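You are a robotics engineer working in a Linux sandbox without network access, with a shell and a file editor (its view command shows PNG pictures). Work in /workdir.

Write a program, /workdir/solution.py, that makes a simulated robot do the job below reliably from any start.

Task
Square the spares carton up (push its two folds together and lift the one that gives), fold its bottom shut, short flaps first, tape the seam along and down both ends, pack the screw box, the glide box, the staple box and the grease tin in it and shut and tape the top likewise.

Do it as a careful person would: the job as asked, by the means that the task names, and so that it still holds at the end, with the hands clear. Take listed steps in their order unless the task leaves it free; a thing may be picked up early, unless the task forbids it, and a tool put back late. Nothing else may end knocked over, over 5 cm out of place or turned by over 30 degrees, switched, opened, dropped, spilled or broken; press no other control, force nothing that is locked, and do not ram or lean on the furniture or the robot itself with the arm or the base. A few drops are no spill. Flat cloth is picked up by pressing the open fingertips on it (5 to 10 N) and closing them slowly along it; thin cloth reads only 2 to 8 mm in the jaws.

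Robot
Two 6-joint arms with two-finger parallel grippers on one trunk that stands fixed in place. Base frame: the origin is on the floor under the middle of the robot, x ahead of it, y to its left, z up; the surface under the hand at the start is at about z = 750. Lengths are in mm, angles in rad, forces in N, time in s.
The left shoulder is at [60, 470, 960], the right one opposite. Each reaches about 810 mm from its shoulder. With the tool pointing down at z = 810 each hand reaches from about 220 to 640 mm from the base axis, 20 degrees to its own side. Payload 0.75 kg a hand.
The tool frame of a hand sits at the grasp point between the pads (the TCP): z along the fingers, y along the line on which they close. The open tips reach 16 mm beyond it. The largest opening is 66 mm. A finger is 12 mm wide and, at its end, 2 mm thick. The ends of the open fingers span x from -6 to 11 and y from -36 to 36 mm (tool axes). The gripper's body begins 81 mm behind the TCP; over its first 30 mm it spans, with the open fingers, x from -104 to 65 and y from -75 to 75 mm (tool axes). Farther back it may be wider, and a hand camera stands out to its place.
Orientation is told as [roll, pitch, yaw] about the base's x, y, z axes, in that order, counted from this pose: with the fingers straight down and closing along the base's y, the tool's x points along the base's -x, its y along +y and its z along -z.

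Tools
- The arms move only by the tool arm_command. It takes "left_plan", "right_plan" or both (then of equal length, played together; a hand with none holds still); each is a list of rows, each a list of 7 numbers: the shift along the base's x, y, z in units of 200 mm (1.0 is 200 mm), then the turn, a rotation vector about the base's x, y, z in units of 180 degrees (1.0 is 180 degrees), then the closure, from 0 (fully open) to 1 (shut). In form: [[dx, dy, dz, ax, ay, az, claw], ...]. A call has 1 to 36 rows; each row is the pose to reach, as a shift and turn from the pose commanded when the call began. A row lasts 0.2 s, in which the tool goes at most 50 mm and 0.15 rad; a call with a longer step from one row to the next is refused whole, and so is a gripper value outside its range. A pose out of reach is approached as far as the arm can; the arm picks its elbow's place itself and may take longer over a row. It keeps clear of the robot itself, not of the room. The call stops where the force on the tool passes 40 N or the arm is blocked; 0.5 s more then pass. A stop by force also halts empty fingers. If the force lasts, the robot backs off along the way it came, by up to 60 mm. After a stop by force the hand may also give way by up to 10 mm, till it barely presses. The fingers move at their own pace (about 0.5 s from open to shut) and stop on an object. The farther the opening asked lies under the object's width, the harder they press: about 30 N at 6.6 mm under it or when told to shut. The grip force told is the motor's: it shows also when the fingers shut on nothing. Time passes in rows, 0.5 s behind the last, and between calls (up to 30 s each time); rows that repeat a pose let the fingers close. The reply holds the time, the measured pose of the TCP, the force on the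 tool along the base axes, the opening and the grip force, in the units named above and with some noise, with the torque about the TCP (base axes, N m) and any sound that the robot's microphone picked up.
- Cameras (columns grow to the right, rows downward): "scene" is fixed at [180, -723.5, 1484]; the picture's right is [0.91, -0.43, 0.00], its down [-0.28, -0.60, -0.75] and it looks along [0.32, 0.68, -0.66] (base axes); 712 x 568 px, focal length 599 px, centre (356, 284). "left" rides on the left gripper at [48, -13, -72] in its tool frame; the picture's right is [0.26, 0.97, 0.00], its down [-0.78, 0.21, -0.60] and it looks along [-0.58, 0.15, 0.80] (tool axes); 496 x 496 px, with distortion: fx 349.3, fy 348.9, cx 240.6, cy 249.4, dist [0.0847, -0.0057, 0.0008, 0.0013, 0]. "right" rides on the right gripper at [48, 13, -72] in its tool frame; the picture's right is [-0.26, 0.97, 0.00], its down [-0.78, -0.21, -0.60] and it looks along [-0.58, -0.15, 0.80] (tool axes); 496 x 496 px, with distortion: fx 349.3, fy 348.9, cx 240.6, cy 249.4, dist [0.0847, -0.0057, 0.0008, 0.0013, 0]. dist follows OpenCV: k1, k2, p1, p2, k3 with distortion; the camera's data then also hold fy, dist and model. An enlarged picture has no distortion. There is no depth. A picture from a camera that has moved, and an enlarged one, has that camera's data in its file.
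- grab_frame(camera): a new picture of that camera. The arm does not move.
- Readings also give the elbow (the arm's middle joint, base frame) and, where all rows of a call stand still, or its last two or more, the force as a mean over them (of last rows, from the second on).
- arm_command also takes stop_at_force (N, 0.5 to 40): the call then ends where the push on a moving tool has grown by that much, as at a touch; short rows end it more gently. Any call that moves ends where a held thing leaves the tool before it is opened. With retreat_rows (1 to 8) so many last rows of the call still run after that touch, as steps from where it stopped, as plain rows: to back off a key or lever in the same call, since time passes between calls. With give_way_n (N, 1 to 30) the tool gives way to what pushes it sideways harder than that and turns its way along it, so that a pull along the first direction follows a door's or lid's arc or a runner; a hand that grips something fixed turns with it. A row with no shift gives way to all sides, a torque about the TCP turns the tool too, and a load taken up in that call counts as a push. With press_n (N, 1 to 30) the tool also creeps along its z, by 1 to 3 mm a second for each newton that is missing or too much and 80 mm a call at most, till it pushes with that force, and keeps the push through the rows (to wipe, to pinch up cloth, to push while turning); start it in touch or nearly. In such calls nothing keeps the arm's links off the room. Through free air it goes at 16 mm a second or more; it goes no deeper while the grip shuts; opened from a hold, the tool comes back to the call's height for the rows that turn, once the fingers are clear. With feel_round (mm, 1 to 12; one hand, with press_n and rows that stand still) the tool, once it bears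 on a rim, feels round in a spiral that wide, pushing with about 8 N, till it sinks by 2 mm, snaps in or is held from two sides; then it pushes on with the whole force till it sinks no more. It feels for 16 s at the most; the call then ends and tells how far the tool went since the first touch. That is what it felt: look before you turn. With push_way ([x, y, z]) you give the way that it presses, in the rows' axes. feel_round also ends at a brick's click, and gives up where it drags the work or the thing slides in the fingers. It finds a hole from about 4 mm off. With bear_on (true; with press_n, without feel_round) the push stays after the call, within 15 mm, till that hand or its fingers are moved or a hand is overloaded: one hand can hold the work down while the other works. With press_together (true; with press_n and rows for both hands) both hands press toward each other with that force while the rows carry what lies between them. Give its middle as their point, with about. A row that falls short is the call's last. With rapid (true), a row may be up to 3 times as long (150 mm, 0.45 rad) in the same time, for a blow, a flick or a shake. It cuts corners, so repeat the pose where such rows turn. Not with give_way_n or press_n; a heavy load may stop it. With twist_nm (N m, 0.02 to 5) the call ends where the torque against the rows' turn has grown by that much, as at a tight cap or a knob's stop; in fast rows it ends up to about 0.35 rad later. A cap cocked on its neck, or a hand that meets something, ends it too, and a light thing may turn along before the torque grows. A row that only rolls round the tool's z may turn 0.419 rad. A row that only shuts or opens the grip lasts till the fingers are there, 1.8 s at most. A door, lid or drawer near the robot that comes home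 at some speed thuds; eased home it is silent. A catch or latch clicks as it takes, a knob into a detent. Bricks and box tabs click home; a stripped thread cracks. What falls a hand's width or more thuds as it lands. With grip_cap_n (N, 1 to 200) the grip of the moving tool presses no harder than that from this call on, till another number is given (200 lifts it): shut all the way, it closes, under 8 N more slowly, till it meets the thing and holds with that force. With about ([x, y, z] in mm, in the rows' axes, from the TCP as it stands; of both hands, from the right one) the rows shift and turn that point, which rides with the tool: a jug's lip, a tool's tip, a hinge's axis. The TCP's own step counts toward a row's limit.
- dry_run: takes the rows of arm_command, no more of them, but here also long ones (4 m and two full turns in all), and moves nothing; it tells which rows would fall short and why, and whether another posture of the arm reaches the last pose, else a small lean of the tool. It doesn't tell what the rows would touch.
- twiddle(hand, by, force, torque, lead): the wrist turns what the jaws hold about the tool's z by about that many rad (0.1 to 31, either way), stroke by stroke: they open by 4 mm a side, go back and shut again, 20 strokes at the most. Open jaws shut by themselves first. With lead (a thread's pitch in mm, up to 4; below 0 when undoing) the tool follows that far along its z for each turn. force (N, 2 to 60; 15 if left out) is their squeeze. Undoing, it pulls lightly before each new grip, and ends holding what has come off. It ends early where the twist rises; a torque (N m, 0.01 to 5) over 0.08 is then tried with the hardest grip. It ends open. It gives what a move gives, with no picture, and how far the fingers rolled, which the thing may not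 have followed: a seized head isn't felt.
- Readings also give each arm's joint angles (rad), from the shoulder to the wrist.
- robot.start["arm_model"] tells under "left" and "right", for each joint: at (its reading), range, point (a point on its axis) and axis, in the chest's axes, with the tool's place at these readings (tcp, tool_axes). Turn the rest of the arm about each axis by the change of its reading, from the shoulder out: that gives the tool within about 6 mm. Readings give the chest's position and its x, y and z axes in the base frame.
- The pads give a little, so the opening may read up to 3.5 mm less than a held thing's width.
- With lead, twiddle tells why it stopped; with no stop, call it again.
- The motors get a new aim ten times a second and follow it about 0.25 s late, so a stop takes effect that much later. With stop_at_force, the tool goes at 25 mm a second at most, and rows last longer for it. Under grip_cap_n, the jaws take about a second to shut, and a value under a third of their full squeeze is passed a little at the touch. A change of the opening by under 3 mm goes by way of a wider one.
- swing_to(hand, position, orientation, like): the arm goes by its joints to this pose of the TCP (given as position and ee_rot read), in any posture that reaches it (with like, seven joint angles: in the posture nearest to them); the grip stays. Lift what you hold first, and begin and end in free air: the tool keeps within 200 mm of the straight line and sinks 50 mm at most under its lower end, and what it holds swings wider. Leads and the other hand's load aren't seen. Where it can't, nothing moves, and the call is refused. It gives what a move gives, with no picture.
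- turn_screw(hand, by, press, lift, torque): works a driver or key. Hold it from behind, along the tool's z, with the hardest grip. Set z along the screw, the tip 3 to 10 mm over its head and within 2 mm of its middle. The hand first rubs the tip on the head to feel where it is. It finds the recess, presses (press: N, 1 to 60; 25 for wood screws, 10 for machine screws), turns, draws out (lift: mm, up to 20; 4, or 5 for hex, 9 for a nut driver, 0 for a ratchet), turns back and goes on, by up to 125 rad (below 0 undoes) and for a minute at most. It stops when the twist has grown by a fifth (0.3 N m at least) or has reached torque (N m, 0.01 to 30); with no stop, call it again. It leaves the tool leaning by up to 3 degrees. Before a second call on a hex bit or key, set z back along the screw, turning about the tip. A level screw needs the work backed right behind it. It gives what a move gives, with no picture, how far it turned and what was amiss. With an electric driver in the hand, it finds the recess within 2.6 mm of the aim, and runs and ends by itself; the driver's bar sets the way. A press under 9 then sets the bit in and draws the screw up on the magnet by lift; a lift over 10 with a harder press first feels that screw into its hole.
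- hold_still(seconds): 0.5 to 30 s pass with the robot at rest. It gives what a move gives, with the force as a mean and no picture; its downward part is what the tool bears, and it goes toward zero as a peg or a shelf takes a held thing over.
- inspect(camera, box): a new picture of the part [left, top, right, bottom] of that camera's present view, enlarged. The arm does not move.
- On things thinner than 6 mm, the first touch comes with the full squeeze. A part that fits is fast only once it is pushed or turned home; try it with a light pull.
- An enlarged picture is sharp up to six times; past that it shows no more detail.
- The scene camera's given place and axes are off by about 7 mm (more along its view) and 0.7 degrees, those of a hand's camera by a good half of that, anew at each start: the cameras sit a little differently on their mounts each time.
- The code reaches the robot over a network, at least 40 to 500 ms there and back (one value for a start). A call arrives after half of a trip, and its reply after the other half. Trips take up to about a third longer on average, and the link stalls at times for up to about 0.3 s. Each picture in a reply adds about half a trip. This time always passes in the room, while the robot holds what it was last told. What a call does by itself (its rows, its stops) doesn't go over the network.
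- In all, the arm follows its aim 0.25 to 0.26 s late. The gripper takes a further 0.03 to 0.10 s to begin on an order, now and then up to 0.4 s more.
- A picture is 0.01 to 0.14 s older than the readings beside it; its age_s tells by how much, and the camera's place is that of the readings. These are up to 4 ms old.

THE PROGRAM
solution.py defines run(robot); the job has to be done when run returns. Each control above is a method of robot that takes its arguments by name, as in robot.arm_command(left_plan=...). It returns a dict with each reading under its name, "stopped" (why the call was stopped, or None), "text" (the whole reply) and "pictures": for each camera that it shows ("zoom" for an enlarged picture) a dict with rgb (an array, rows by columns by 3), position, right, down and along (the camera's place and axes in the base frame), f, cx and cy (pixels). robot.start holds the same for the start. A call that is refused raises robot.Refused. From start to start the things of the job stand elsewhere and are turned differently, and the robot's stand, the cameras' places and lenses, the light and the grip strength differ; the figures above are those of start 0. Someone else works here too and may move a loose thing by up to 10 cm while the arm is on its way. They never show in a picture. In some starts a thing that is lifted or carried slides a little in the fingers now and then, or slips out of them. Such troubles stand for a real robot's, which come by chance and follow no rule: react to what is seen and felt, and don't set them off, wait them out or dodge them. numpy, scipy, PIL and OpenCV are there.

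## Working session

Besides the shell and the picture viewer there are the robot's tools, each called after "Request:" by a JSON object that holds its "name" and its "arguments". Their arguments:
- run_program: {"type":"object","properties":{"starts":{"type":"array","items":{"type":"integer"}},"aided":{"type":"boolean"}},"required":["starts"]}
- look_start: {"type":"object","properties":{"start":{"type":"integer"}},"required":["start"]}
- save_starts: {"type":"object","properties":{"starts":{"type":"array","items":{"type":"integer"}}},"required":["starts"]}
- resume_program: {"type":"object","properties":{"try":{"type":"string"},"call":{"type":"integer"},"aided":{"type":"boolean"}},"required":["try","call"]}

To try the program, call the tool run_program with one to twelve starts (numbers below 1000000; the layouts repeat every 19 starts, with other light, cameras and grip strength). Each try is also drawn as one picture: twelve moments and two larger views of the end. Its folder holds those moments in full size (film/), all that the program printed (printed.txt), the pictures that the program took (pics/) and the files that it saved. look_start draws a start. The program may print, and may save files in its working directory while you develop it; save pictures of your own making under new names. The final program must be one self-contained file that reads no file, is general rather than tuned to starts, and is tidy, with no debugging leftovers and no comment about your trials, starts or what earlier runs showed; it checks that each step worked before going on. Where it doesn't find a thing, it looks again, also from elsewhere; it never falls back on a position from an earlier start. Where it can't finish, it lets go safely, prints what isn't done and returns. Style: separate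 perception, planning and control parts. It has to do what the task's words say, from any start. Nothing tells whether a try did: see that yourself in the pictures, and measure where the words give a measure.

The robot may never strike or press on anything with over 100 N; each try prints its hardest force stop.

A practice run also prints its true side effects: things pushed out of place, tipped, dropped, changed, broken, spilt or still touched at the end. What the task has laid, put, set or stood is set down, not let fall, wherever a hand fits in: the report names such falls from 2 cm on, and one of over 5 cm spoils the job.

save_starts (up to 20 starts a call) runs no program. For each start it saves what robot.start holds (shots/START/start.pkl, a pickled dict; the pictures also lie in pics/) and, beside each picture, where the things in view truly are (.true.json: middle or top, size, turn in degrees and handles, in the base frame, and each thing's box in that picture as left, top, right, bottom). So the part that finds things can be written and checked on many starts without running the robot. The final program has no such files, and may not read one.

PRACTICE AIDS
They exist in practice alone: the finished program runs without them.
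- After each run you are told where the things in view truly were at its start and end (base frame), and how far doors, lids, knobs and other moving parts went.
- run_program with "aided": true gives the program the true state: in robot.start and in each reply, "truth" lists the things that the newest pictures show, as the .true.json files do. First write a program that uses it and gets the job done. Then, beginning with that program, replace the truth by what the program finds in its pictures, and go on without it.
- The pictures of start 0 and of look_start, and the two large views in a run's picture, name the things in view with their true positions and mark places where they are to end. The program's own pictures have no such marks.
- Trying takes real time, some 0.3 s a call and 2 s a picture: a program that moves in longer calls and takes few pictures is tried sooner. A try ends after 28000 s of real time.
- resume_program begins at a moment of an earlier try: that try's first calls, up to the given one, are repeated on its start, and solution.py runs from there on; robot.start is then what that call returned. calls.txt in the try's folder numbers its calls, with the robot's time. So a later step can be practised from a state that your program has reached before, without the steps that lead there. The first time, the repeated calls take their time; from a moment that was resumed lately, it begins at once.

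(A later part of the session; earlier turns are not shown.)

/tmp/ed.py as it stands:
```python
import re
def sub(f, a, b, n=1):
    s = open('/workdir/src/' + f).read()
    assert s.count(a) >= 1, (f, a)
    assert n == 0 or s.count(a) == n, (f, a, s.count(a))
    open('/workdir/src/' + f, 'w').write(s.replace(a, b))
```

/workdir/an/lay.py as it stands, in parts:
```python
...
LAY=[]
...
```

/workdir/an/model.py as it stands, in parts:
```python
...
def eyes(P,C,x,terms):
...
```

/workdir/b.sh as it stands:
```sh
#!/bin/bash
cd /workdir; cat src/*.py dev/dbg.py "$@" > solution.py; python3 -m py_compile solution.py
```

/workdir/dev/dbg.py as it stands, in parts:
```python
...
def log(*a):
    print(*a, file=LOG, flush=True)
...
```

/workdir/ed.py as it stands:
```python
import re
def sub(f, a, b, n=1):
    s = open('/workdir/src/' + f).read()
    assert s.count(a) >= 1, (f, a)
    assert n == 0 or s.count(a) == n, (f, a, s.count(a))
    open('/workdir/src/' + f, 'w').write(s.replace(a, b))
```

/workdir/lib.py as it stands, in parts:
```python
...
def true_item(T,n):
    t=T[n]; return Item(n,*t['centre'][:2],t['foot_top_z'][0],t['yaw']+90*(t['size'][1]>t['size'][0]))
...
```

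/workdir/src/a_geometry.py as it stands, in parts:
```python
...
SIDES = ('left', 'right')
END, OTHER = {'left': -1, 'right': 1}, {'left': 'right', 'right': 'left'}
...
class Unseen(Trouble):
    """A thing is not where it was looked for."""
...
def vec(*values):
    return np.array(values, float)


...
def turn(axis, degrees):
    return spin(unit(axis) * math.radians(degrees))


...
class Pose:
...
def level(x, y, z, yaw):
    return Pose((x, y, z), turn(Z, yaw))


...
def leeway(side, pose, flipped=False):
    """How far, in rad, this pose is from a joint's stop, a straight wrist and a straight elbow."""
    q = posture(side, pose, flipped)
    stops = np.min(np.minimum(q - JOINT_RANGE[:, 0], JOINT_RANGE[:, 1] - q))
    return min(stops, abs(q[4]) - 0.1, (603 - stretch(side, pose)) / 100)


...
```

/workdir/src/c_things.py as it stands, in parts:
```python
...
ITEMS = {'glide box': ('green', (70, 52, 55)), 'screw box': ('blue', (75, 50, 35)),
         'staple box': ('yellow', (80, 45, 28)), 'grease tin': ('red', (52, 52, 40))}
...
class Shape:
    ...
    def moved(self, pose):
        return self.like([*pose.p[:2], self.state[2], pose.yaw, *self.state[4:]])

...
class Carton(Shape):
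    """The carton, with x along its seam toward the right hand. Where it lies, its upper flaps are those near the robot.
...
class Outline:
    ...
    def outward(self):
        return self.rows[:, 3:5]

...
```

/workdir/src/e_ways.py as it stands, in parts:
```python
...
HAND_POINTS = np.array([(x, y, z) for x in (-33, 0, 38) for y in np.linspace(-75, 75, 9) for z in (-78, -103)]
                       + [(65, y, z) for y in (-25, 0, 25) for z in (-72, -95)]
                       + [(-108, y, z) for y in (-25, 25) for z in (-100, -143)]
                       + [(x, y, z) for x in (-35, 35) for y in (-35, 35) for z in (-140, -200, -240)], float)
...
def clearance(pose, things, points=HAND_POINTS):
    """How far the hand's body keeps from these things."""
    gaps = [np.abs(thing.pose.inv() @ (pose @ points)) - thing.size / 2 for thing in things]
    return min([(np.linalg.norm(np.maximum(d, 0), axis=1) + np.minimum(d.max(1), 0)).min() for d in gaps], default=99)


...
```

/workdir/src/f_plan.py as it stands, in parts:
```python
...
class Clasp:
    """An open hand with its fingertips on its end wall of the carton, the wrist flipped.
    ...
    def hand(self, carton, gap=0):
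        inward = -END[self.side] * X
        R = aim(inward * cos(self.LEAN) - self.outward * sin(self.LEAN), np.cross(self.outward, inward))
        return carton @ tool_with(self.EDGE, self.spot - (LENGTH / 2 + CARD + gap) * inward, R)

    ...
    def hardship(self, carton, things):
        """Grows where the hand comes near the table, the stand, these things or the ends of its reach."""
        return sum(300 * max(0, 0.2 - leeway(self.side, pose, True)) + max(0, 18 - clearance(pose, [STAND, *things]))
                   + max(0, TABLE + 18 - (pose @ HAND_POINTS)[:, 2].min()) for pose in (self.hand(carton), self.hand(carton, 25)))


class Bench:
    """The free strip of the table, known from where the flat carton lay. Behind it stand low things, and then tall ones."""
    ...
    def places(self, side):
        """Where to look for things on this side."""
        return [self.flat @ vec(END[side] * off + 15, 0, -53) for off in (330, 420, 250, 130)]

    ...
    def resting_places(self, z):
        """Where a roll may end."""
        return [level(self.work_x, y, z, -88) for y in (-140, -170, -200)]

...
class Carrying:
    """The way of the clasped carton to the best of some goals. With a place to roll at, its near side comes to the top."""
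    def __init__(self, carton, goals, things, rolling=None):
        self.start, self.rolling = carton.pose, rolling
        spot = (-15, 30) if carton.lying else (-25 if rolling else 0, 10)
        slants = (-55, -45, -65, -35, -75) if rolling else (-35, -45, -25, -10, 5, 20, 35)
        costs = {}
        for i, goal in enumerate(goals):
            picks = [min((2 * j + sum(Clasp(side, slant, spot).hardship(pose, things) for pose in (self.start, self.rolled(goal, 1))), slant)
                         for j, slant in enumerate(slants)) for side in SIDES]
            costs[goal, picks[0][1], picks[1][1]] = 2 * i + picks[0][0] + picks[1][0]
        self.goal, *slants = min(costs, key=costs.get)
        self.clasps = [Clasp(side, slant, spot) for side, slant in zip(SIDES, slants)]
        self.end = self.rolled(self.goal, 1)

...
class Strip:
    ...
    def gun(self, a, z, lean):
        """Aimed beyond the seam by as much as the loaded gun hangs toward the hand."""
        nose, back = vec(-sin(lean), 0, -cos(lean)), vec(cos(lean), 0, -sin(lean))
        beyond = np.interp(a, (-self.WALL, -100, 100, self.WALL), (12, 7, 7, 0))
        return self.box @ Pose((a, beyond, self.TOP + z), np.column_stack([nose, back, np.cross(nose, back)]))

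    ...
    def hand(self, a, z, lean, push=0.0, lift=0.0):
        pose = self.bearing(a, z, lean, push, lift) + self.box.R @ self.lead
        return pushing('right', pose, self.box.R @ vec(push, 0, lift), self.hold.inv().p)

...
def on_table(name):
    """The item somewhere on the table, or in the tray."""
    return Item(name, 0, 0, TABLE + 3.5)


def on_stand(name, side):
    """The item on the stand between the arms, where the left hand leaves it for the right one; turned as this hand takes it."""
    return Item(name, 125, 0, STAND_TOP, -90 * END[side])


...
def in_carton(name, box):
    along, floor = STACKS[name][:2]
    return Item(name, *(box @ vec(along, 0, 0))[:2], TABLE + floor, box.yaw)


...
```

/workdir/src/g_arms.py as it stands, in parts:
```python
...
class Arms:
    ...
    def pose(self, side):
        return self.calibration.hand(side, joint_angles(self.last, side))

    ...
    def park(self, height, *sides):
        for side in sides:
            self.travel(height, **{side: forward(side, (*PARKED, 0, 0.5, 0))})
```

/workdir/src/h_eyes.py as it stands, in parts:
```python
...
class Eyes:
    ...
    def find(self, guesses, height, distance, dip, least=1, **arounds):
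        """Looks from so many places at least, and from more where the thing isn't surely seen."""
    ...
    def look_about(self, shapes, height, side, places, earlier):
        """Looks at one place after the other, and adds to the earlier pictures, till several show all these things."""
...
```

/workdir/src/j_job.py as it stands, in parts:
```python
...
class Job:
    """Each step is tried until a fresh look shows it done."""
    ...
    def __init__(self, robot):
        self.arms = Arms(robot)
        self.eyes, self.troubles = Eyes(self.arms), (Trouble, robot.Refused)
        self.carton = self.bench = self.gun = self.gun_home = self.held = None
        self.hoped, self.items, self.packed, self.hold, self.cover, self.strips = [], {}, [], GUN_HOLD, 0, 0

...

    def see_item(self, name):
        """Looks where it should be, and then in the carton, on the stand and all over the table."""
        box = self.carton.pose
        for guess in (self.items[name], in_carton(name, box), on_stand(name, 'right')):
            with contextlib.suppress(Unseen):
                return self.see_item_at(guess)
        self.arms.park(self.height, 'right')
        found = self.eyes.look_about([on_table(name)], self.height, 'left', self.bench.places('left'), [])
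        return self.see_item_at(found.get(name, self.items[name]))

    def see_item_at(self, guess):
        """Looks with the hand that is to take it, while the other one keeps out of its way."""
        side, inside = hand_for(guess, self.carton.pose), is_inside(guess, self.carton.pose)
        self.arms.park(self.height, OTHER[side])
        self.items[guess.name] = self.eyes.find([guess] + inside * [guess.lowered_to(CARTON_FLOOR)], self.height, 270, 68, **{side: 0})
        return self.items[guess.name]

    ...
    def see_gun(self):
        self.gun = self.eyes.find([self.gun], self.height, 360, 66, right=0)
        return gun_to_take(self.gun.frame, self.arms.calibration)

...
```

```bash
cd /workdir && cat an/lay.py | head -30; ls an; ls shots | tr '\n' ' '
```

```text
exec(open('/workdir/lib.py').read())
LAY=[]
for n in range(19):
    T={}
    for f in glob.glob(f'shots/{n}/pics/*.true.json'):
        j=json.load(open(f)); j=j if isinstance(j,list) else j.get('things',j)
        T.update({t['name'].replace('spares carton ',''):t for t in j})
    if 'spares carton' not in T: T['spares carton']=dict(centre=[445,-66,752],yaw=-93)
    LAY.append(T)
SIZE={'screw box':(75,50,35),'glide box':(70,52,55),'staple box':(80,45,28),'grease tin':(52,52,40)}
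HANDPTS=np.array([(x,y,z) for x in (-33,0,38) for y in np.linspace(-75,75,9) for z in (-78,-103)]+[(65,y,z) for y in (-25,0,25) for z in (-72,-95)]+[(-108,y,z) for y in (-25,25) for z in (-100,-143)]+[(x,y,z) for x in (-35,35) for y in (-35,35) for z in (-140,-200,-240)])
def item_clear(T,P,extra=()):
    pts=P@np.vstack([HANDPTS,*extra]); best=999
    for n,s in SIZE.items():
        t=T[n]; q=level(*t['centre'],t['yaw']).inv()@pts; d=np.abs(q)-np.array(t['size'])/2
        best=min(best,(np.linalg.norm(np.maximum(d,0),axis=1)+np.minimum(d.max(1),0)).min())
    return best
if __name__=='__main__' and len(sys.argv)>1:
  print(LAY[0]['glide box'],LAY[0]['picking tray'])
  for n,T in enumerate(LAY):
    c=T['spares carton']; C=level(*c['centre'][:2],750,c['yaw']); u,v=C.R[:,0],C.R[:,1]; out=[]
    for t in (30,25,20):
        P=tool_with(vec(3,-2,16),C@vec(-118,0,0),turn(v,-t)@aim(-Z,-u)); out.append('%4.0f %4.0f |'%(item_clear(T,P),stretch('left',P)))
    g=T.get('red tape gun'); s=T.get('screw'); l=T.get('carton leaflet')
    print(n,c['centre'][:2],c['yaw'],*out,'lw',(C.inv()@T['left wall']['centre']).round() if 'left wall' in T else '', 'gun',g and (g['centre'],g['yaw']),'tray',T['picking tray']['centre'][:2],T['picking tray']['yaw'],'leaf',l and l['centre'][:2])
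049_start16.pkl
049_start5.pkl
ba.py
c_051_start7.pkl
c_052_start17.pkl
c_056_start0.pkl
c_057_start3.pkl
c_057_start6.pkl
c_070_start20.pkl
c_070_start21.pkl
c_070_start23.pkl
c_070_start24.pkl
c_070_start27.pkl
c_070_start28.pkl
c_070_start29.pkl
c_070_start31.pkl
c_070_start33.pkl
c_070_start34.pkl
cache.py
cal2.py
calls.py
design.py
disc.py
e_070_start20.pkl
e_070_start21.pkl
e_070_start23.pkl
e_070_start24.pkl
e_070_start27.pkl
e_070_start28.pkl
e_070_start29.pkl
e_070_start31.pkl
e_070_start33.pkl
e_070_start34.pkl
final.py
fit.py
fric.py
fric2.py
g1.py
gunfit.py
inside.py
itemfit.py
lay.py
model.py
moved.py
roll.py
roll2.py
roll3.py
seat.py
stiff.py
tapes.py
truth.py
0 1 10 11 12 13 14 15 16 17 18 2 3 4 5 6 7 8 9 
```

```bash
cd /workdir && cat > an/plans.py <<'E'
exec(open('/workdir/an/lay.py').read().split("if __name__")[0])
DENSE=np.array([(x,y,z) for x in np.linspace(-33,38,6) for y in np.linspace(-75,75,13) for z in (-78,-103)]+[(x,s*y,z) for s in (-1,1) for x in (-6,11) for y,z in ((36,16),(42,-10),(50,-40))]+HAND_POINTS.tolist(),float)
for n,T in enumerate(LAY):
    c=T['spares carton']; flat=level(*c['centre'][:2],828,c['yaw']); B=Bench(flat)
    items=[true_item(T,k) for k in ITEMS]; things=[*B.behind,*items]
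    out=[]
    for tag,car in (('up1',Carton(B.free_x,flat.p[1]-8,-90,True,False,85)),('side',Carton(B.work_x,-150,-50,False,False,90,(90,)*4)),('up2',Carton(B.work_x,-140,-88,True,True,90))):
        rolled=car.rolled(); w=Carrying(car,B.resting_places(rolled.pose.p[2]),things,B.rolling)
        cl=[min(clearance(w.clasps[0].hand(P,g),items,DENSE) for g in (0,25)) for P in (w.start,w.end)]
        lw=min(leeway('left',w.clasps[0].hand(P,g),True) for P in (w.start,w.end) for g in (0,25))
        out.append('%s y%.0f sl%.0f clr %3.0f %3.0f lw%.2f'%(tag,w.goal.p[1],math.degrees(math.atan2(w.clasps[0].outward[1],w.clasps[0].outward[2])),*cl,lw))
    print('%2d'%n,'x%.0f'%B.work_x,'near y %4.0f'%min(i.pose.p[1] for i in items),' | '.join(out))
E
./py an/plans.py
```

```text
 0 x382 near y  157 up1 y-140 sl-55 clr  73  72 lw0.45 | side y-140 sl-35 clr 203  20 lw0.30 | up2 y-170 sl-55 clr  65  26 lw0.24
 1 x382 near y  176 up1 y-140 sl-55 clr  78  86 lw0.45 | side y-140 sl-35 clr 206  27 lw0.30 | up2 y-140 sl-55 clr  69  22 lw0.30
 2 x320 near y  226 up1 y-140 sl-55 clr  42 106 lw0.44 | side y-140 sl-35 clr 238  71 lw0.43 | up2 y-140 sl-55 clr  99  60 lw0.42
 3 x320 near y  240 up1 y-140 sl-55 clr  71  97 lw0.59 | side y-140 sl-35 clr 252  65 lw0.43 | up2 y-140 sl-55 clr 100  58 lw0.42
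 4 x361 near y  178 up1 y-140 sl-55 clr  68  84 lw0.50 | side y-140 sl-35 clr 198  31 lw0.35 | up2 y-140 sl-55 clr  60  16 lw0.34
 5 x382 near y  246 up1 y-140 sl-55 clr  34 105 lw0.45 | side y-140 sl-35 clr 236  77 lw0.30 | up2 y-140 sl-55 clr  92  70 lw0.30
 6 x382 near y   55 up1 y-140 sl-55 clr  20  62 lw0.44 | side y-140 sl-45 clr 127  17 lw0.36 | up2 y-140 sl-55 clr  21  -0 lw0.30
 7 x343 near y  132 up1 y-140 sl-55 clr  70  77 lw0.45 | side y-140 sl-35 clr 178  23 lw0.39 | up2 y-200 sl-55 clr  45  31 lw0.27
 8 x347 near y   91 up1 y-140 sl-55 clr  22  70 lw0.53 | side y-200 sl-35 clr 143  25 lw0.27 | up2 y-200 sl-55 clr  31  15 lw0.26
 9 x320 near y  338 up1 y-140 sl-55 clr  66 184 lw0.51 | side y-140 sl-35 clr 296 123 lw0.43 | up2 y-140 sl-55 clr 133 120 lw0.42
10 x320 near y  220 up1 y-140 sl-55 clr  42 111 lw0.59 | side y-140 sl-35 clr 211  75 lw0.43 | up2 y-140 sl-55 clr  70  67 lw0.42
11 x324 near y  125 up1 y-140 sl-45 clr  22  60 lw0.52 | side y-170 sl-35 clr 143  26 lw0.37 | up2 y-200 sl-55 clr  16  40 lw0.30
12 x339 near y  320 up1 y-140 sl-55 clr  91 171 lw0.55 | side y-140 sl-35 clr 309 110 lw0.40 | up2 y-140 sl-55 clr 169 106 lw0.38
13 x382 near y  304 up1 y-140 sl-55 clr  95 164 lw0.45 | side y-140 sl-35 clr 301 111 lw0.30 | up2 y-140 sl-55 clr 158 109 lw0.30
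14 x320 near y  306 up1 y-140 sl-55 clr  27 174 lw0.51 | side y-140 sl-35 clr 258 118 lw0.43 | up2 y-140 sl-55 clr 116 115 lw0.42
15 x320 near y  149 up1 y-140 sl-55 clr  33  68 lw0.59 | side y-140 sl-35 clr 151  22 lw0.43 | up2 y-170 sl-55 clr  23  30 lw0.37
16 x375 near y  225 up1 y-140 sl-55 clr  42 107 lw0.47 | side y-140 sl-35 clr 221  72 lw0.32 | up2 y-140 sl-55 clr  78  62 lw0.31
17 x333 near y  134 up1 y-140 sl-55 clr  34  51 lw0.56 | side y-200 sl-35 clr 172  44 lw0.30 | up2 y-200 sl-55 clr  45  30 lw0.29
18 x358 near y  247 up1 y-140 sl-55 clr 100 130 lw0.51 | side y-140 sl-35 clr 239  95 lw0.36 | up2 y-140 sl-55 clr  99  88 lw0.35
```

```bash
cd /workdir && cat > /tmp/a.py <<'E'
exec(open('/workdir/an/plans.py').read().split("for n,T in")[0])
for n in (6,8):
    T=LAY[n]; c=T['spares carton']; flat=level(*c['centre'][:2],828,c['yaw']); B=Bench(flat)
    items=[true_item(T,k) for k in ITEMS]; things=[*B.behind,*items]
    car=Carton(B.work_x,-140,-88,True,True,90); rolled=car.rolled(); z=rolled.pose.p[2]
    for dx in (0,-25):
      for y in (-140,-170,-200,-230):
        end=level(B.work_x+dx,y,z,-88)@Pose(R=turn(X,-90)); s=''
        for sl in (-45,-55,-65,-75):
            k=Clasp('left',sl,(-15,30)); r=Clasp('right',sl,(-15,30))
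            s+=' | %d: h %3.0f %3.0f clr %3.0f lw %.2f r %3.0f'%(sl,k.hardship(car.pose,things),k.hardship(end,things),min(clearance(k.hand(end,g),items,DENSE) for g in (0,25)),leeway('left',k.hand(end,0),True),r.hardship(end,things))
        print(n,dx,y,s)
E
./py /tmp/a.py
```

```text
6 0 -140  | -45: h   0  46 clr  -7 lw 0.23 r  37 | -55: h   0  30 clr  -0 lw 0.30 r  12 | -65: h   6  26 clr   5 lw 0.35 r   0 | -75: h  24  33 clr   2 lw 0.40 r   0
6 0 -170  | -45: h   0  60 clr -13 lw 0.17 r  37 | -55: h   0  39 clr  -3 lw 0.24 r  12 | -65: h   6  32 clr   1 lw 0.30 r   0 | -75: h  24  33 clr   2 lw 0.35 r   0
6 0 -200  | -45: h   0  83 clr -13 lw 0.10 r  37 | -55: h   0  37 clr  -3 lw 0.17 r  12 | -65: h   6  26 clr   1 lw 0.24 r   0 | -75: h  24  25 clr   2 lw 0.29 r   0
6 0 -230  | -45: h   0 115 clr  -3 lw 0.00 r  37 | -55: h   0  56 clr   7 lw 0.09 r  12 | -65: h   6  20 clr  11 lw 0.16 r   0 | -75: h  24   5 clr  13 lw 0.22 r   0
6 -25 -140  | -45: h   0  43 clr -10 lw 0.29 r   0 | -55: h   0  41 clr  -4 lw 0.35 r   0 | -65: h   6  41 clr  -4 lw 0.40 r   0 | -75: h  24  41 clr  -5 lw 0.45 r   0
6 -25 -170  | -45: h   0  64 clr -18 lw 0.24 r   0 | -55: h   0  55 clr -10 lw 0.30 r   0 | -65: h   6  45 clr  -4 lw 0.35 r   0 | -75: h  24  46 clr  -5 lw 0.40 r   0
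6 -25 -200  | -45: h   0  68 clr -13 lw 0.17 r   0 | -55: h   0  45 clr -10 lw 0.24 r   0 | -65: h   6  33 clr  -4 lw 0.29 r   0 | -75: h  24  34 clr  -5 lw 0.34 r   0
6 -25 -230  | -45: h   0  69 clr  -6 lw 0.09 r   0 | -55: h   0  31 clr   1 lw 0.16 r   0 | -65: h   6  11 clr   7 lw 0.22 r   0 | -75: h  24  11 clr   7 lw 0.28 r   0
8 0 -140  | -45: h   0  60 clr -17 lw 0.31 r  37 | -55: h   0  36 clr  -5 lw 0.37 r  13 | -65: h   0  23 clr   6 lw 0.42 r   0 | -75: h  17  19 clr   9 lw 0.47 r   0
8 0 -170  | -45: h   0  33 clr  -7 lw 0.26 r  37 | -55: h   0  17 clr   6 lw 0.32 r  13 | -65: h   0  11 clr   8 lw 0.37 r   0 | -75: h  17   9 clr   9 lw 0.42 r   0
8 0 -200  | -45: h   0  15 clr  13 lw 0.20 r  37 | -55: h   0   3 clr  15 lw 0.26 r  13 | -65: h   0   0 clr  18 lw 0.31 r   0 | -75: h  17   0 clr  21 lw 0.36 r   0
8 0 -230  | -45: h   0  42 clr  39 lw 0.12 r  37 | -55: h   0   4 clr  39 lw 0.19 r  13 | -65: h   0   0 clr  39 lw 0.24 r   0 | -75: h  17   0 clr  39 lw 0.30 r   0
8 -25 -140  | -45: h   0  60 clr -17 lw 0.36 r   0 | -55: h   0  39 clr  -5 lw 0.41 r   0 | -65: h   0  20 clr   8 lw 0.46 r   0 | -75: h  17  16 clr  10 lw 0.51 r   0
8 -25 -170  | -45: h   0  34 clr  -7 lw 0.31 r   0 | -55: h   0  19 clr   5 lw 0.36 r   0 | -65: h   0  12 clr   8 lw 0.42 r   0 | -75: h  17  10 clr  10 lw 0.46 r   0
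8 -25 -200  | -45: h   0  10 clr   8 lw 0.25 r   0 | -55: h   0   6 clr  12 lw 0.31 r   0 | -65: h   0   2 clr  16 lw 0.36 r   0 | -75: h  17   0 clr  20 lw 0.40 r   0
8 -25 -230  | -45: h   0   5 clr  30 lw 0.18 r   0 | -55: h   0   0 clr  31 lw 0.24 r   0 | -65: h   0   0 clr  33 lw 0.30 r   0 | -75: h  17   0 clr  35 lw 0.34 r   0
```

```bash
cd /workdir && cat > /tmp/e.py <<'E'
from ed import sub
sub('f_plan.py',"""        spot = (-15, 30) if carton.lying else (-25 if rolling else 0, 10)
""","""        spots = [(-15, 30), (-23, 30)] if carton.lying else [(-25 if rolling else 0, 10)]
""")
sub('f_plan.py',"""        for i, goal in enumerate(goals):
""","""        for (i, goal), (k, spot) in itertools.product(enumerate(goals), enumerate(spots)):
""")
sub('f_plan.py',"""            costs[goal, picks[0][1], picks[1][1]] = 2 * i + picks[0][0] + picks[1][0]
        self.goal, *slants = min(costs, key=costs.get)
""","""            costs[goal, spot, picks[0][1], picks[1][1]] = 2 * i + 5 * k + picks[0][0] + picks[1][0]
        self.goal, spot, *slants = min(costs, key=costs.get)
""")
E
./py /tmp/e.py; sed -i "s/out.append('%s y%.0f sl%.0f clr %3.0f %3.0f lw%.2f'%(tag,/out.append('%s sp%.0f R%.0f y%.0f sl%.0f clr %3.0f %3.0f lw%.2f'%(tag,w.clasps[0].spot[1],math.degrees(math.atan2(w.clasps[1].outward[1],w.clasps[1].outward[2])),/" an/plans.py; ./py an/plans.py | cut -d'|' -f1,3
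```

```text
 0 x382 near y  157 up1 sp-15 R-55 y-140 sl-55 clr  73  72 lw0.45 | up2 sp-15 R-55 y-170 sl-55 clr  65  26 lw0.24
 1 x382 near y  176 up1 sp-15 R-55 y-140 sl-55 clr  78  86 lw0.45 | up2 sp-15 R-65 y-140 sl-55 clr  69  22 lw0.30
 2 x320 near y  226 up1 sp-15 R-55 y-140 sl-55 clr  42 106 lw0.44 | up2 sp-15 R-65 y-140 sl-55 clr  99  60 lw0.42
 3 x320 near y  240 up1 sp-15 R-55 y-140 sl-55 clr  71  97 lw0.59 | up2 sp-15 R-65 y-140 sl-55 clr 100  58 lw0.42
 4 x361 near y  178 up1 sp-15 R-55 y-140 sl-55 clr  68  84 lw0.50 | up2 sp-15 R-65 y-140 sl-55 clr  60  16 lw0.34
 5 x382 near y  246 up1 sp-15 R-55 y-140 sl-55 clr  34 105 lw0.45 | up2 sp-15 R-55 y-140 sl-55 clr  92  70 lw0.30
 6 x382 near y   55 up1 sp-15 R-55 y-140 sl-55 clr  20  62 lw0.44 | up2 sp-23 R-55 y-140 sl-65 clr  17   7 lw0.37
 7 x343 near y  132 up1 sp-15 R-55 y-140 sl-55 clr  70  77 lw0.45 | up2 sp-15 R-65 y-200 sl-55 clr  45  31 lw0.27
 8 x347 near y   91 up1 sp-15 R-55 y-140 sl-55 clr  22  70 lw0.53 | up2 sp-15 R-65 y-200 sl-55 clr  31  15 lw0.26
 9 x320 near y  338 up1 sp-15 R-55 y-140 sl-55 clr  66 184 lw0.51 | up2 sp-15 R-65 y-140 sl-55 clr 133 120 lw0.42
10 x320 near y  220 up1 sp-15 R-55 y-140 sl-55 clr  42 111 lw0.59 | up2 sp-15 R-65 y-140 sl-55 clr  70  67 lw0.42
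11 x324 near y  125 up1 sp-15 R-55 y-140 sl-45 clr  22  60 lw0.52 | up2 sp-15 R-65 y-200 sl-55 clr  16  40 lw0.30
12 x339 near y  320 up1 sp-15 R-55 y-140 sl-55 clr  91 171 lw0.55 | up2 sp-15 R-65 y-140 sl-55 clr 169 106 lw0.38
13 x382 near y  304 up1 sp-15 R-55 y-140 sl-55 clr  95 164 lw0.45 | up2 sp-15 R-55 y-140 sl-55 clr 158 109 lw0.30
14 x320 near y  306 up1 sp-15 R-55 y-140 sl-55 clr  27 174 lw0.51 | up2 sp-15 R-65 y-140 sl-55 clr 116 115 lw0.42
15 x320 near y  149 up1 sp-15 R-55 y-140 sl-55 clr  33  68 lw0.59 | up2 sp-15 R-65 y-170 sl-55 clr  23  30 lw0.37
16 x375 near y  225 up1 sp-15 R-55 y-140 sl-55 clr  42 107 lw0.47 | up2 sp-15 R-65 y-140 sl-55 clr  78  62 lw0.31
17 x333 near y  134 up1 sp-15 R-55 y-140 sl-55 clr  34  51 lw0.56 | up2 sp-15 R-65 y-200 sl-55 clr  45  30 lw0.29
18 x358 near y  247 up1 sp-15 R-55 y-140 sl-55 clr 100 130 lw0.51 | up2 sp-15 R-65 y-140 sl-55 clr  99  88 lw0.35
```

```bash
cd /workdir && cat src/b_camera.py
```

```text
# ======================================================================================
# Perception: cameras and their calibration
# ======================================================================================

# For each colour: its hue, by how much that may differ, and its least saturation.
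COLOURS = {'card': (33, 11, 0.27), 'orange': (32, 9, 0.56), 'red': (3, 11, 0.33),
           'yellow': (46, 8, 0.38), 'green': (133, 30, 0.24), 'blue': (217, 16, 0.32)}
FINGER_SHAPE = np.array([(x, y, z) for xs, ys, z in (((-4, 10), (-1, 3), 17), ((-23, 30), (-1, 22), -55)) for x in xs for y in ys], float)


def read_pose(reply, side):
    R = Rotation.from_euler('xyz', reply[side + '_ee_rot']).as_matrix() @ TOOL_DOWN
    return Pose(reply[side + '_position'], R)


def joint_angles(reply, side):
    return np.delete(np.array(reply[side + '_joint angles'], float), 2)


def camera_pose(data):
    """A camera's pose: x right, y down, z along the view."""
    return Pose(data['position'], Rotation.from_matrix(np.column_stack([data['right'], data['down'], data['along']])).as_matrix())


def sample(image, pixels):
    """The image's values at these places, and 0 outside it."""
    places = np.nan_to_num(pixels, nan=-9.0).clip(-9, 9999).astype(np.float32).reshape(-1, 2)
    places = np.resize(places, (len(places) // 1024 + 1, 1024, 2))
    return cv2.remap(image, places, None, cv2.INTER_LINEAR).ravel()[:pixels.size // 2].reshape(pixels.shape[:-1])


def fill(image, corners, value=1):
    cv2.fillConvexPoly(image, np.round(8 * cv2.convexHull(corners.clip(-3e3, 3e3).astype(np.float32))).astype(np.int32), value, shift=3)


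def robust_step(slope, gaps, trust, scale, prior, offset, rounds=5):
    """The step that closes most of the gaps, for a state that lies off its prior guess; and how sure the result is."""
    step = 0 * offset
    for _ in range(rounds):
        weighted = slope.T * trust / (scale ** 2 + 4 * (gaps - slope @ step) ** 2)
        sureness = weighted @ slope + prior
        step = np.linalg.solve(sureness, weighted @ gaps - prior @ offset)
    return step, sureness


class Picture:
    """A hand camera's picture without its distortion. Clear marks where neither a finger nor the frame is."""

    def __init__(self, data, side, joints, opening):
        self.side, self.joints, self.opening = side, joints, opening
        self.focal, self.centre = vec(data['f'], data.get('fy', data['f'])), vec(data['cx'], data['cy']) - 0.5
        lens = np.array([[self.focal[0], 0, self.centre[0]], [0, self.focal[1], self.centre[1]], [0, 0, 1]])
        dist = np.array(data['dist'] if data.get('dist') is not None else np.zeros(5), float)
        self.rgb = cv2.undistort(np.ascontiguousarray(data['rgb'][:, :, :3]), lens, dist)
        self.framed = cv2.undistort(np.ones(self.rgb.shape[:2], np.float32), lens, dist) > 0.99
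        self.eye = self.clear = None
        self.cast, self.paints = np.ones(3, np.float32), {}

    def place(self, hand, eye, cast):
        self.eye, self.cast, self.paints = eye, cast, {}
        clear = self.framed.astype(np.uint8)
        for way in (-1, 1):
            fill(clear, self.project(hand @ ((FINGER_SHAPE + (0, self.opening / 2, 0)) * (1, way, 1)), nearest=3), 0)
        self.clear = cv2.erode(clear, np.ones((7, 7), np.uint8), borderValue=0).astype(np.float32)

    def project(self, points, nearest=None):
        """Pixel places of points in the base frame; NaN for those behind the camera, unless they are to count as nearest."""
        q = (np.asarray(points, float) - self.eye.p) @ self.eye.R
        depth = np.maximum(q[..., 2:], nearest) if nearest else np.where(q[..., 2:] > 10, q[..., 2:], np.nan)
        return q[..., :2] / depth * self.focal + self.centre

    def sight(self, pixels):
        """Directions through these pixels, in the camera's axes."""
        return unit(np.c_[(pixels - self.centre) / self.focal, np.ones(len(pixels))])

    def paint(self, colour):
        """How surely each pixel has this colour, or lies on a label within it, and how much of the colour it has."""
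        if colour not in self.paints:
            rgb = cv2.GaussianBlur(self.rgb.astype(np.float32), (0, 0), 0.6) / self.cast
            hue, saturation, value = cv2.split(cv2.cvtColor(rgb, cv2.COLOR_RGB2HSV))
            wanted, leeway_of_hue, least = COLOURS[colour]
            amount = saturation * value
            if colour in ('yellow', 'orange'):  # glare makes these paler and greener
                glare = np.clip((self.rgb.max(2) - 215.0) / 20, 0, 1)
                wanted, leeway_of_hue, least = wanted + 8 * glare, leeway_of_hue + 4 * glare, least - 0.12 * glare
            right_hue = np.clip(1.5 - np.abs(wrap(hue - wanted)) / (leeway_of_hue + 70 / (amount + 4)), 0, 0.7) / 0.7
            sure = right_hue * np.clip(0.5 + (saturation - least) / 0.12, 0, 1) * np.clip(amount / 4 - 1, 0, 1)
            if colour != 'card':
                patches = cv2.morphologyEx((sure > 0.2).astype(np.uint8), cv2.MORPH_CLOSE, np.ones((5, 5), np.uint8))
                cv2.drawContours(patches, cv2.findContours(patches, cv2.RETR_EXTERNAL, cv2.CHAIN_APPROX_SIMPLE)[0], -1, 1, cv2.FILLED)
                sure = np.maximum(sure, cv2.erode(patches, np.ones((3, 3), np.uint8)))
            self.paints[colour] = sure.astype(np.float32), (amount * right_hue).astype(np.float32)
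        return self.paints[colour]


class Calibration:
    """For each arm: the zero errors of its joints, how its shoulder and its camera sit, and that camera's colour cast."""

    SPREAD = np.tile(np.r_[np.radians([1.2, 0.35, 0.35, 3, 2, 4]), 3, 3, 8, np.radians([0.4] * 3), 3, 3, 3, np.radians([0.3, 0.3])], 2)

    def __init__(self, start):
        self.mount = {side: read_pose(start, side).inv() @ camera_pose(start['pictures'][side]) for side in SIDES}
        self.cast = {side: np.ones(3, np.float32) for side in SIDES}
        self.zero, self.camera, self.shoulder = {}, {}, {}
        self.sureness = np.eye(len(self.SPREAD))
        self.assume(0 * self.SPREAD)

    def assume(self, errors):
        """Takes these errors, which count in spreads."""
        self.errors = errors
        for side, e in zip(SIDES, (errors * self.SPREAD).reshape(2, -1)):
            self.zero[side], self.camera[side] = e[:6], self.mount[side] @ Pose(e[6:9], spin(e[9:12]))
            self.shoulder[side] = Pose(SHOULDER[side] + e[12:15], spin([*e[15:], 0])) @ Pose(-SHOULDER[side])

    def hand(self, side, joints):
        return self.shoulder[side] @ forward(side, joints + self.zero[side])

    def readings(self, side, pose, flipped):
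        return wrap(posture(side, self.shoulder[side].inv() @ pose, flipped) - self.zero[side], 2 * math.pi)

    def eye(self, picture):
        return self.hand(picture.side, picture.joints) @ self.camera[picture.side]

    def place(self, picture):
        picture.place(self.hand(picture.side, picture.joints), self.eye(picture), self.cast[picture.side])
        return picture

    @staticmethod
    def _features(picture):
        grey = cv2.cvtColor(picture.rgb, cv2.COLOR_RGB2GRAY)
        grey = (255 * (grey / 255.0) ** 0.7).astype(np.uint8)
        spots, looks = cv2.SIFT_create(2500, contrastThreshold=0.015).detectAndCompute(grey, picture.clear.astype(np.uint8))
        if looks is None or len(spots) < 2:
            return np.zeros((2, 3)) + Z, np.zeros((2, 128), np.float32)
        return picture.sight(np.array([s.pt for s in spots]) - 0.25), np.sqrt(looks / looks.sum(1, keepdims=True))

    @staticmethod
    def _skew(base, u, v):
        """The angle by which two rays from the ends of a base line miss each other."""
        spread = np.sum(np.cross(base, u) ** 2 + np.cross(base, v) ** 2, -1)
        return np.sum(base * np.cross(u, v), -1) / np.sqrt(spread + 1e-9)

    def _match(self, first, second, features_1, features_2):
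        likeness = features_1[1] @ features_2[1].T
        best, back = likeness.argmax(1), likeness.argmax(0)
        distance = np.sqrt(np.maximum(2 + 2 * np.partition(-likeness, 1, axis=1)[:, :2], 0))
        sure = np.flatnonzero((back[best] == np.arange(len(best))) & (distance[:, 0] < 0.78 * distance[:, 1]))
        u, v = features_1[0][sure], features_2[0][best[sure]]
        skew = self._skew(second.eye.p - first.eye.p, u @ first.eye.R.T, v @ second.eye.R.T)
        near = (np.abs(skew) < 0.1) & (np.linalg.norm(u - v, axis=1) > 0.01)
        u, v = u[near], v[near]
        if len(u) >= 12:
            _, fits = cv2.findEssentialMat(u[:, :2] / u[:, 2:], v[:, :2] / v[:, 2:], np.eye(3), cv2.RANSAC, 0.99, 0.004, 300)
            if fits is not None and fits.sum() >= 10:
                keep = np.flatnonzero(fits)
                keep = keep[::len(keep) // 60 + 1]
                return u[keep], v[keep]
        return u[:0], v[:0]

    def _balance(self, pictures):
        """Takes the dull, dark parts of the pictures for grey."""
        for side in SIDES:
            pixels = np.concatenate([p.rgb[::4, ::4].reshape(-1, 3) for p in pictures if p.side == side]).astype(np.float32)
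            grey = pixels[(np.ptp(pixels, axis=1) < 0.22 * pixels.max(1)) & (np.abs(pixels[:, 1] - 65) < 40)].mean(0)
            self.cast[side] = grey / grey[1]

    def fit(self, pictures):
        """Fits the errors to what the pictures have in common."""
        features = [self._features(p) for p in pictures]
        pairs = [(i, j, *self._match(pictures[i], pictures[j], features[i], features[j]))
                 for i in range(len(pictures)) for j in range(i) if pictures[i].eye.gap(pictures[j].eye)[0] > 25]
        first, second = (np.concatenate([np.full(len(p[2]), p[k]) for p in pairs]) for k in (0, 1))
        u, v = (np.concatenate([p[k] for p in pairs]) for k in (2, 3))

        def misses(x):
            self.assume(x)
            eyes = [self.eye(p) for p in pictures]
            place, axes = np.array([e.p for e in eyes]), np.array([e.R for e in eyes])
            return 350 * self._skew(place[second] - place[first], np.einsum('nij,nj->ni', axes[first], u),
                                    np.einsum('nij,nj->ni', axes[second], v))

        x, unity = 0 * self.SPREAD, np.eye(len(self.SPREAD))
        for scale in np.r_[np.geomspace(12, 0.5, 10), [0.5] * 3]:
            miss = misses(x)
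            slope = np.column_stack([(misses(x + 1e-4 * e) - miss) / 1e-4 for e in unity])
            step, self.sureness = robust_step(slope, -miss, 1, 2 * scale, unity, x, 1)
            x = x + step
        self.assume(x)
        self._balance(pictures)
        for picture in pictures:
            self.place(picture)

    def anchor(self, shape, pictures):
        """Corrects the errors till this shape, of known size and height, fits all pictures alike."""
        parts, errors, n = shape.parts(), self.errors, len(self.errors)
        outlines = [Outline(parts, picture) for picture in pictures]
        gaps, plain = np.concatenate([outline.edges(parts, 6) for outline in outlines], axis=1)

        def places(x):
            self.assume(errors + x[:n])
            moved = shape.like(shape.state + x[n:] * shape.spread).parts()
            for picture in pictures:
                picture.eye = self.eye(picture)
            return np.concatenate([outline.across(moved) for outline in outlines])

        prior = np.eye(n + len(shape.spread))
        here = places(0 * prior[0])
        slope = np.column_stack([(places(1e-3 * e) - here) / 1e-3 for e in prior])
        prior[:n, :n] = self.sureness
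        places(robust_step(slope, gaps, plain, 2.0, prior, 0 * prior[0])[0])
        for picture in pictures:
            self.place(picture)

    @property
    def doubt(self):
        """How unsure the hands' places remain, in mm."""
        doubts = (np.sqrt(np.diag(np.linalg.inv(self.sureness))) * self.SPREAD).reshape(2, -1)
        return np.linalg.norm(doubts[:, :5] * [500, 500, 350, 200, 200], axis=1).max()
```

```bash
cd /workdir && cat > /tmp/e.py <<'E'
from ed import sub
s=open('src/j_job.py').read()
a=s.index("    def see_item(self, name):"); b=s.index("    def see_item_at(")
s=s[:a]+'''    def seek(self, shape):
        """Yields the thing wherever a look about the table shows it."""
        for side in SIDES:
            self.arms.park(self.height, OTHER[side])
            yield from self.eyes.look_about([shape], self.height, side, self.bench.places(side), []).values()

    def locate(self, see_at, guesses, shape):
        """Looks at one guess after the other, and at last all over the table."""
        for guess in itertools.chain(guesses, self.seek(shape)):
            with contextlib.suppress(Unseen):
                return see_at(guess)
        raise Unseen(f'the {shape.name} was not found')

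    def see_item(self, name):
        return self.locate(self.see_item_at, [self.items[name], in_carton(name, self.carton.pose), on_stand(name, 'right')], on_table(name))

'''+s[b:]
open('src/j_job.py','w').write(s)
sub('j_job.py',"""        self.gun = self.eyes.find([self.gun], self.height, 360, 66, right=0)
""","""        self.gun = self.locate(lambda guess: self.eyes.find([guess], self.height, 360, 66, right=0), [self.gun], self.gun)
""")
sub('j_job.py',"(Trouble, robot.Refused)","(Trouble, robot.Refused, np.linalg.LinAlgError)")
E
./py /tmp/e.py; sed -n 95,130p src/j_job.py
cat > dev/lost.py <<'E'
TLOG=0
Job.TRIES=6
_sg=Job.see_gun; _G=[1]
def _see_gun(self):
    if _G: _G.pop(); self.gun=self.gun.moved(self.gun.pose+vec(-30,210,0)); log('   (test: gun belief off)')
    return _sg(self)
Job.see_gun=_see_gun
_si=Job.see_item; _I={'glide box':vec(0,170,0)}
def _see_item(self,name):
    if name in _I: self.items[name]=self.items[name].moved(self.items[name].pose+_I.pop(name)); log('   (test: item belief off)')
    return _si(self,name)
Job.see_item=_see_item
E
./b.sh dev/spy.py dev/lost.py && echo built
```

```text
    def see_carton(self):
        self.carton = self.eyes.find([*self.hoped, self.carton], self.height, 430, 52, left=0, right=50)
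        self.hoped = []
        self.cover = min(tape_cover(self.carton, self.eyes.pictures)) if self.carton.flaps.min() > 80 else 0

    def seek(self, shape):
        """Yields the thing wherever a look about the table shows it."""
        for side in SIDES:
            self.arms.park(self.height, OTHER[side])
            yield from self.eyes.look_about([shape], self.height, side, self.bench.places(side), []).values()

    def locate(self, see_at, guesses, shape):
        """Looks at one guess after the other, and at last all over the table."""
        for guess in itertools.chain(guesses, self.seek(shape)):
            with contextlib.suppress(Unseen):
                return see_at(guess)
        raise Unseen(f'the {shape.name} was not found')

    def see_item(self, name):
        return self.locate(self.see_item_at, [self.items[name], in_carton(name, self.carton.pose), on_stand(name, 'right')], on_table(name))

    def see_item_at(self, guess):
        """Looks with the hand that is to take it, while the other one keeps out of its way."""
        side, inside = hand_for(guess, self.carton.pose), is_inside(guess, self.carton.pose)
        self.arms.park(self.height, OTHER[side])
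        self.items[guess.name] = self.eyes.find([guess] + inside * [guess.lowered_to(CARTON_FLOOR)], self.height, 270, 68, **{side: 0})
        return self.items[guess.name]

    def take_stock(self, count):
        """Calibrates the arms, and finds the carton, the items and the gun."""
        arms, eyes = self.arms, self.eyes
        for side in SIDES:
            arms.swing(side, SURVEY[0])
        pictures = eyes.survey(self.height - 20, 0.06 * count * (-1) ** count)
        flat = discover(Carton(0, 0, -90, True, False, 2), pictures)
        if not flat or arms.calibration.doubt > 4:
built
```

Request:
{"name": "run_program", "arguments": {"starts": [101,103], "aided": true}}

```text
start 101: the program ran to its end; ended at 1279 s after 642 calls; force stops 0; side effects: none; picture: runs/092_start101/film.png
truly, at the start (base frame, mm): spares carton middle [430.0, -200.0, 752.0], turned -90.0 degrees; screw box middle [475.0, 156.0, 771.0], turned 166.0 degrees; spares carton inside top [387.0, -200.0, 828.0], turned -90.0 degrees; glide box middle [361.0, 78.0, 781.0], turned 166.0 degrees; staple box middle [386.0, 177.0, 768.0], turned 166.0 degrees; grease tin middle [450.0, 55.0, 774.0], turned 166.0 degrees; spares carton back wall middle [430.0, -350.0, 761.0], turned to 178.0 degrees (shut 90.0, open 0.0); spares carton left wall middle [430.0, -165.0, 758.0], turned to 2.0 degrees (shut 90.0, open 0.0); spares carton front bottom flap middle [343.0, -200.0, 752.0], turned to 0.0 degrees (shut 90.0, open 0.0); spares carton back bottom flap middle [343.0, -350.0, 761.0], turned to 0.0 degrees (shut 90.0, open 0.0); spares carton left bottom flap middle [347.0, -165.0, 758.0], turned to 0.0 degrees (shut 90.0, open 0.0); spares carton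 front top flap middle [516.0, -200.0, 752.0], turned to 0.0 degrees (shut 90.0, open 0.0); spares carton back top flap middle [516.0, -350.0, 761.0], turned to 0.0 degrees (shut 90.0, open 0.0); spares carton right wall middle [430.0, -385.0, 754.0], turned to 2.0 degrees (shut 90.0, open 0.0); spares carton left top flap middle [512.0, -165.0, 758.0], turned to 0.0 degrees (shut 90.0, open 0.0); spares carton right bottom flap middle [347.0, -385.0, 754.0], turned to -0.0 degrees (shut 90.0, open 0.0)
truly, at the end (base frame, mm): spares carton middle [434.0, -111.0, 800.0], turned -51.0 degrees; spares carton right top flap middle [422.0, -219.0, 844.0], turned to 90.1 degrees (shut 90.0, open 0.0); spares carton back top flap middle [348.0, -187.0, 848.0], turned to 90.1 degrees (shut 90.0, open 0.0); spares carton front top flap middle [405.0, -135.0, 848.0], turned to 90.3 degrees (shut 90.0, open 0.0)
truly, parts that move: spares carton back wall turns from 90 (shut) to 0 (open) degrees: 178 at the start, 45 to 178 on the way, 91.5 at the end; spares carton left wall turns from 90 (shut) to 0 (open) degrees: 2 at the start, 2 to 135 on the way, 88.5 at the end; spares carton front bottom flap turns from 90 (shut) to 0 (open) degrees: 0 at the start, 0 to 90.5 on the way, 90 at the end; spares carton back bottom flap turns from 90 (shut) to 0 (open) degrees: 0 at the start, -0.1 to 90.5 on the way, 90 at the end; spares carton left bottom flap turns from 90 (shut) to 0 (open) degrees: 0 at the start, 0 to 159.1 on the way, 89.7 at the end; spares carton front top flap turns from 90 (shut) to 0 (open) degrees: 0 at the start, -47 to 90.3 on the way, 90.3 at the end; spares carton back top flap turns from 90 (shut) to 0 (open) degrees: 0 at the start, -42.1 to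 90.3 on the way, 90.1 at the end; spares carton right wall turns from 90 (shut) to 0 (open) degrees: 2 at the start, 2 to 135 on the way, 88.5 at the end
The carton is packed, shut and taped.

start 103: the program ran to its end; ended at 1350 s after 634 calls; force stops 0; side effects: none; picture: runs/092_start103/film.png
truly, at the start (base frame, mm): spares carton middle [393.0, -140.0, 752.0], turned -91.0 degrees; screw box middle [427.0, 107.0, 771.0], turned 98.0 degrees; spares carton inside top [351.0, -140.0, 828.0], turned -91.0 degrees; glide box middle [311.0, 182.0, 781.0], turned 98.0 degrees; staple box middle [412.0, 197.0, 768.0], turned 98.0 degrees; grease tin middle [325.0, 91.0, 774.0], turned 98.0 degrees; spares carton back top flap middle [476.0, -292.0, 761.0], turned to 0.0 degrees (shut 90.0, open 0.0); spares carton back wall middle [390.0, -290.0, 761.0], turned to 178.0 degrees (shut 90.0, open 0.0); spares carton back bottom flap middle [304.0, -289.0, 761.0], turned to 0.0 degrees (shut 90.0, open 0.0); spares carton front top flap middle [479.0, -142.0, 752.0], turned to 0.0 degrees (shut 90.0, open 0.0); carton leaflet middle [720.0, -210.0, 963.0], turned -90.0 degrees; spares carton left top flap middle [476.0, -107.0, 758.0], turned to 0.0 degrees (shut 90.0, open 0.0); picking tray middle [369.0, 145.0, 757.0], turned 98.0 degrees; spares carton left wall middle [393.0, -105.0, 758.0], turned to 2.0 degrees (shut 90.0, open 0.0); spares carton front bottom flap middle [306.0, -139.0, 752.0], turned to 0.0 degrees (shut 90.0, open 0.0); spares carton left bottom flap middle [311.0, -104.0, 758.0], turned to 0.0 degrees (shut 90.0, open 0.0)
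truly, at the end (base frame, mm): spares carton middle [407.0, -103.0, 800.0], turned -54.0 degrees; spares carton front top flap middle [376.0, -126.0, 848.0], turned to 90.3 degrees (shut 90.0, open 0.0); spares carton back top flap middle [317.0, -176.0, 848.0], turned to 90.1 degrees (shut 90.0, open 0.0)
truly, parts that move: spares carton back top flap turns from 90 (shut) to 0 (open) degrees: 0 at the start, -40.9 to 90.3 on the way, 90.1 at the end; spares carton back wall turns from 90 (shut) to 0 (open) degrees: 178 at the start, 45 to 178 on the way, 92.5 at the end; spares carton back bottom flap turns from 90 (shut) to 0 (open) degrees: 0 at the start, 0 to 90.4 on the way, 90 at the end; spares carton front top flap turns from 90 (shut) to 0 (open) degrees: 0 at the start, -41.7 to 90.3 on the way, 90.3 at the end; spares carton left top flap turns from 90 (shut) to 0 (open) degrees: 0 at the start, 0 to 92.1 on the way, 90 at the end; spares carton left wall turns from 90 (shut) to 0 (open) degrees: 2 at the start, 2 to 135 on the way, 87.5 at the end; spares carton front bottom flap turns from 90 (shut) to 0 (open) degrees: 0 at the start, 0 to 90.4 on the way, 90 at the end; spares carton left bottom flap turns from 90 (shut) to 0 (open) degrees: 0 at the start, 0 to 158.4 on the way, 89.7 at the end
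The carton is packed, shut and taped.
```

```bash
cd /workdir && for s in 101 103; do echo == $s; grep -A9 "test:" runs/092_start$s/log.txt | cut -c1-130; grep -B1 -A2 "stand it upright" runs/092_start$s/log.txt | cut -c1-150; grep "grease tin \[" runs/092_start$s/log.txt | head -3 | cut -c1-120; grep cover runs/092_start$s/log.txt; done
```

```text
== 101
   (test: gun belief off)
    see NOTHING tape gun [472,-411,750,0,-1] m=0.84 d=0.9 t=295 c=141
    see NOTHING tape gun [472,-411,750,0,-1] m=0.84 d=0.9 t=300 c=143
    see NOTHING tape gun [472,-411,750,0,-1] m=0.84 d=0.9 t=306 c=145
    disc NOTHING tape gun
    disc NOTHING tape gun
    disc NOTHING tape gun
    disc NOTHING tape gun
    disc tape gun [503,-621,750,0,-1] m=0.86 d=1.1 | true 496,-620,779 yaw 0.0
    disc tape gun [504,-620,750,0,-2] m=0.85 d=0.8 | true 496,-620,779 yaw 0.0
--
   (test: item belief off)
    see NOTHING glide box [359,250,752,77] m=0.74 d=0.4 t=745 c=338
    see NOTHING glide box [359,250,752,77] m=0.74 d=0.4 t=748 c=340
    see NOTHING glide box [359,250,752,77] m=0.74 d=0.4 t=751 c=342
    see NOTHING glide box [340,-96,758,-53] m=0.00 d=0.0 t=760 c=345
    see NOTHING glide box [340,-96,758,-53] m=0.00 d=0.0 t=763 c=347
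    see NOTHING glide box [340,-96,758,-53] m=0.00 d=0.0 t=767 c=349
    see NOTHING glide box [125,0,832,-90] m=0.00 d=0.0 t=773 c=352
    see NOTHING glide box [125,0,832,-90] m=0.00 d=0.0 t=776 c=354
    see NOTHING glide box [125,0,832,-90] m=0.00 d=0.0 t=779 c=356
    see carton [385,-140,750,-87,91,0,-5,0,0] m=0.83 d=0.4 Lc | true 384,-142,828 yaw -88 lw89 fbf90 bbf90 lbf90 rbf90 t=553 c=243
== stand it upright 0 t=553 c=243
    carry done   t=589 c=255
    see carton [385,-197,750,-89,92,2,-4,1,1] m=0.70 d=0.4 Sc | true 384,-201,800 yaw -89 lw89 fbf90 bbf90 lbf90 rbf90 t=604 c=262
    disc grease tin [449,59,753,-4] m=0.81 d=0.4 | true 450,55,774 yaw 166
    see grease tin [449,59,752,-7] m=0.67 d=1.0 | true 450,55,774 yaw 166 t=955 c=464
    conf grease tin [449,59,753,127] m=0.65 d=0.4 | true 450,55,774 yaw 166 t=959 c=467
    cover [1.0, 1.0, 1.0]
    cover [1.0, 1.0, 1.0]
== 103
   (test: gun belief off)
    see NOTHING tape gun [417,-312,751,0,-2] m=0.85 d=0.7 t=314 c=142
    see NOTHING tape gun [417,-312,751,0,-2] m=0.85 d=0.7 t=320 c=144
    see NOTHING tape gun [417,-312,751,0,-2] m=0.85 d=0.7 t=326 c=146
    disc NOTHING tape gun
    disc NOTHING tape gun
    disc NOTHING tape gun
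    disc NOTHING tape gun
    disc tape gun [448,-522,751,0,-2] m=0.91 d=1.0 | true 445,-520,779 yaw 0.0
    disc tape gun [448,-522,750,0,-2] m=0.92 d=0.7 | true 445,-520,779 yaw 0.0
--
   (test: item belief off)
    see NOTHING glide box [312,354,753,8] m=0.73 d=0.4 t=782 c=337
    see NOTHING glide box [312,354,753,8] m=0.73 d=0.4 t=785 c=339
    see NOTHING glide box [312,354,753,8] m=0.73 d=0.4 t=789 c=341
    see NOTHING glide box [306,-95,758,-54] m=0.00 d=0.0 t=797 c=344
    see NOTHING glide box [306,-95,758,-54] m=0.00 d=0.0 t=801 c=346
    see NOTHING glide box [306,-95,758,-54] m=0.00 d=0.0 t=805 c=348
    see NOTHING glide box [125,0,832,-90] m=0.00 d=0.0 t=811 c=351
    see NOTHING glide box [125,0,832,-90] m=0.00 d=0.0 t=814 c=353
    see NOTHING glide box [125,0,832,-90] m=0.00 d=0.0 t=818 c=355
    see carton [350,-203,751,-87,92,0,-4,0,2] m=0.81 d=0.4 Lc | true 348,-204,828 yaw -87 bbf90 lw88 fbf90 lbf90 rbf92 t=588 c=244
== stand it upright 0 t=588 c=244
    carry done   t=625 c=256
    see carton [350,-170,749,-89,93,-1,-2,1,0] m=0.82 d=0.4 Sc | true 349,-170,800 yaw -89 bbf90 lw88 fbf90 lbf90 rbf90 t=640 c=263
    disc grease tin [325,94,753,0] m=0.75 d=0.5 | true 325,91,774 yaw 98
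    see grease tin [325,94,752,-3] m=0.70 d=1.0 | true 323,92,774 yaw 99 t=1012 c=462
    conf grease tin [326,94,752,134] m=0.77 d=0.4 | true 323,92,774 yaw 99 t=1016 c=465
    cover [1.0, 1.0, 1.0]
    cover [1.0, 1.0, 1.0]
```

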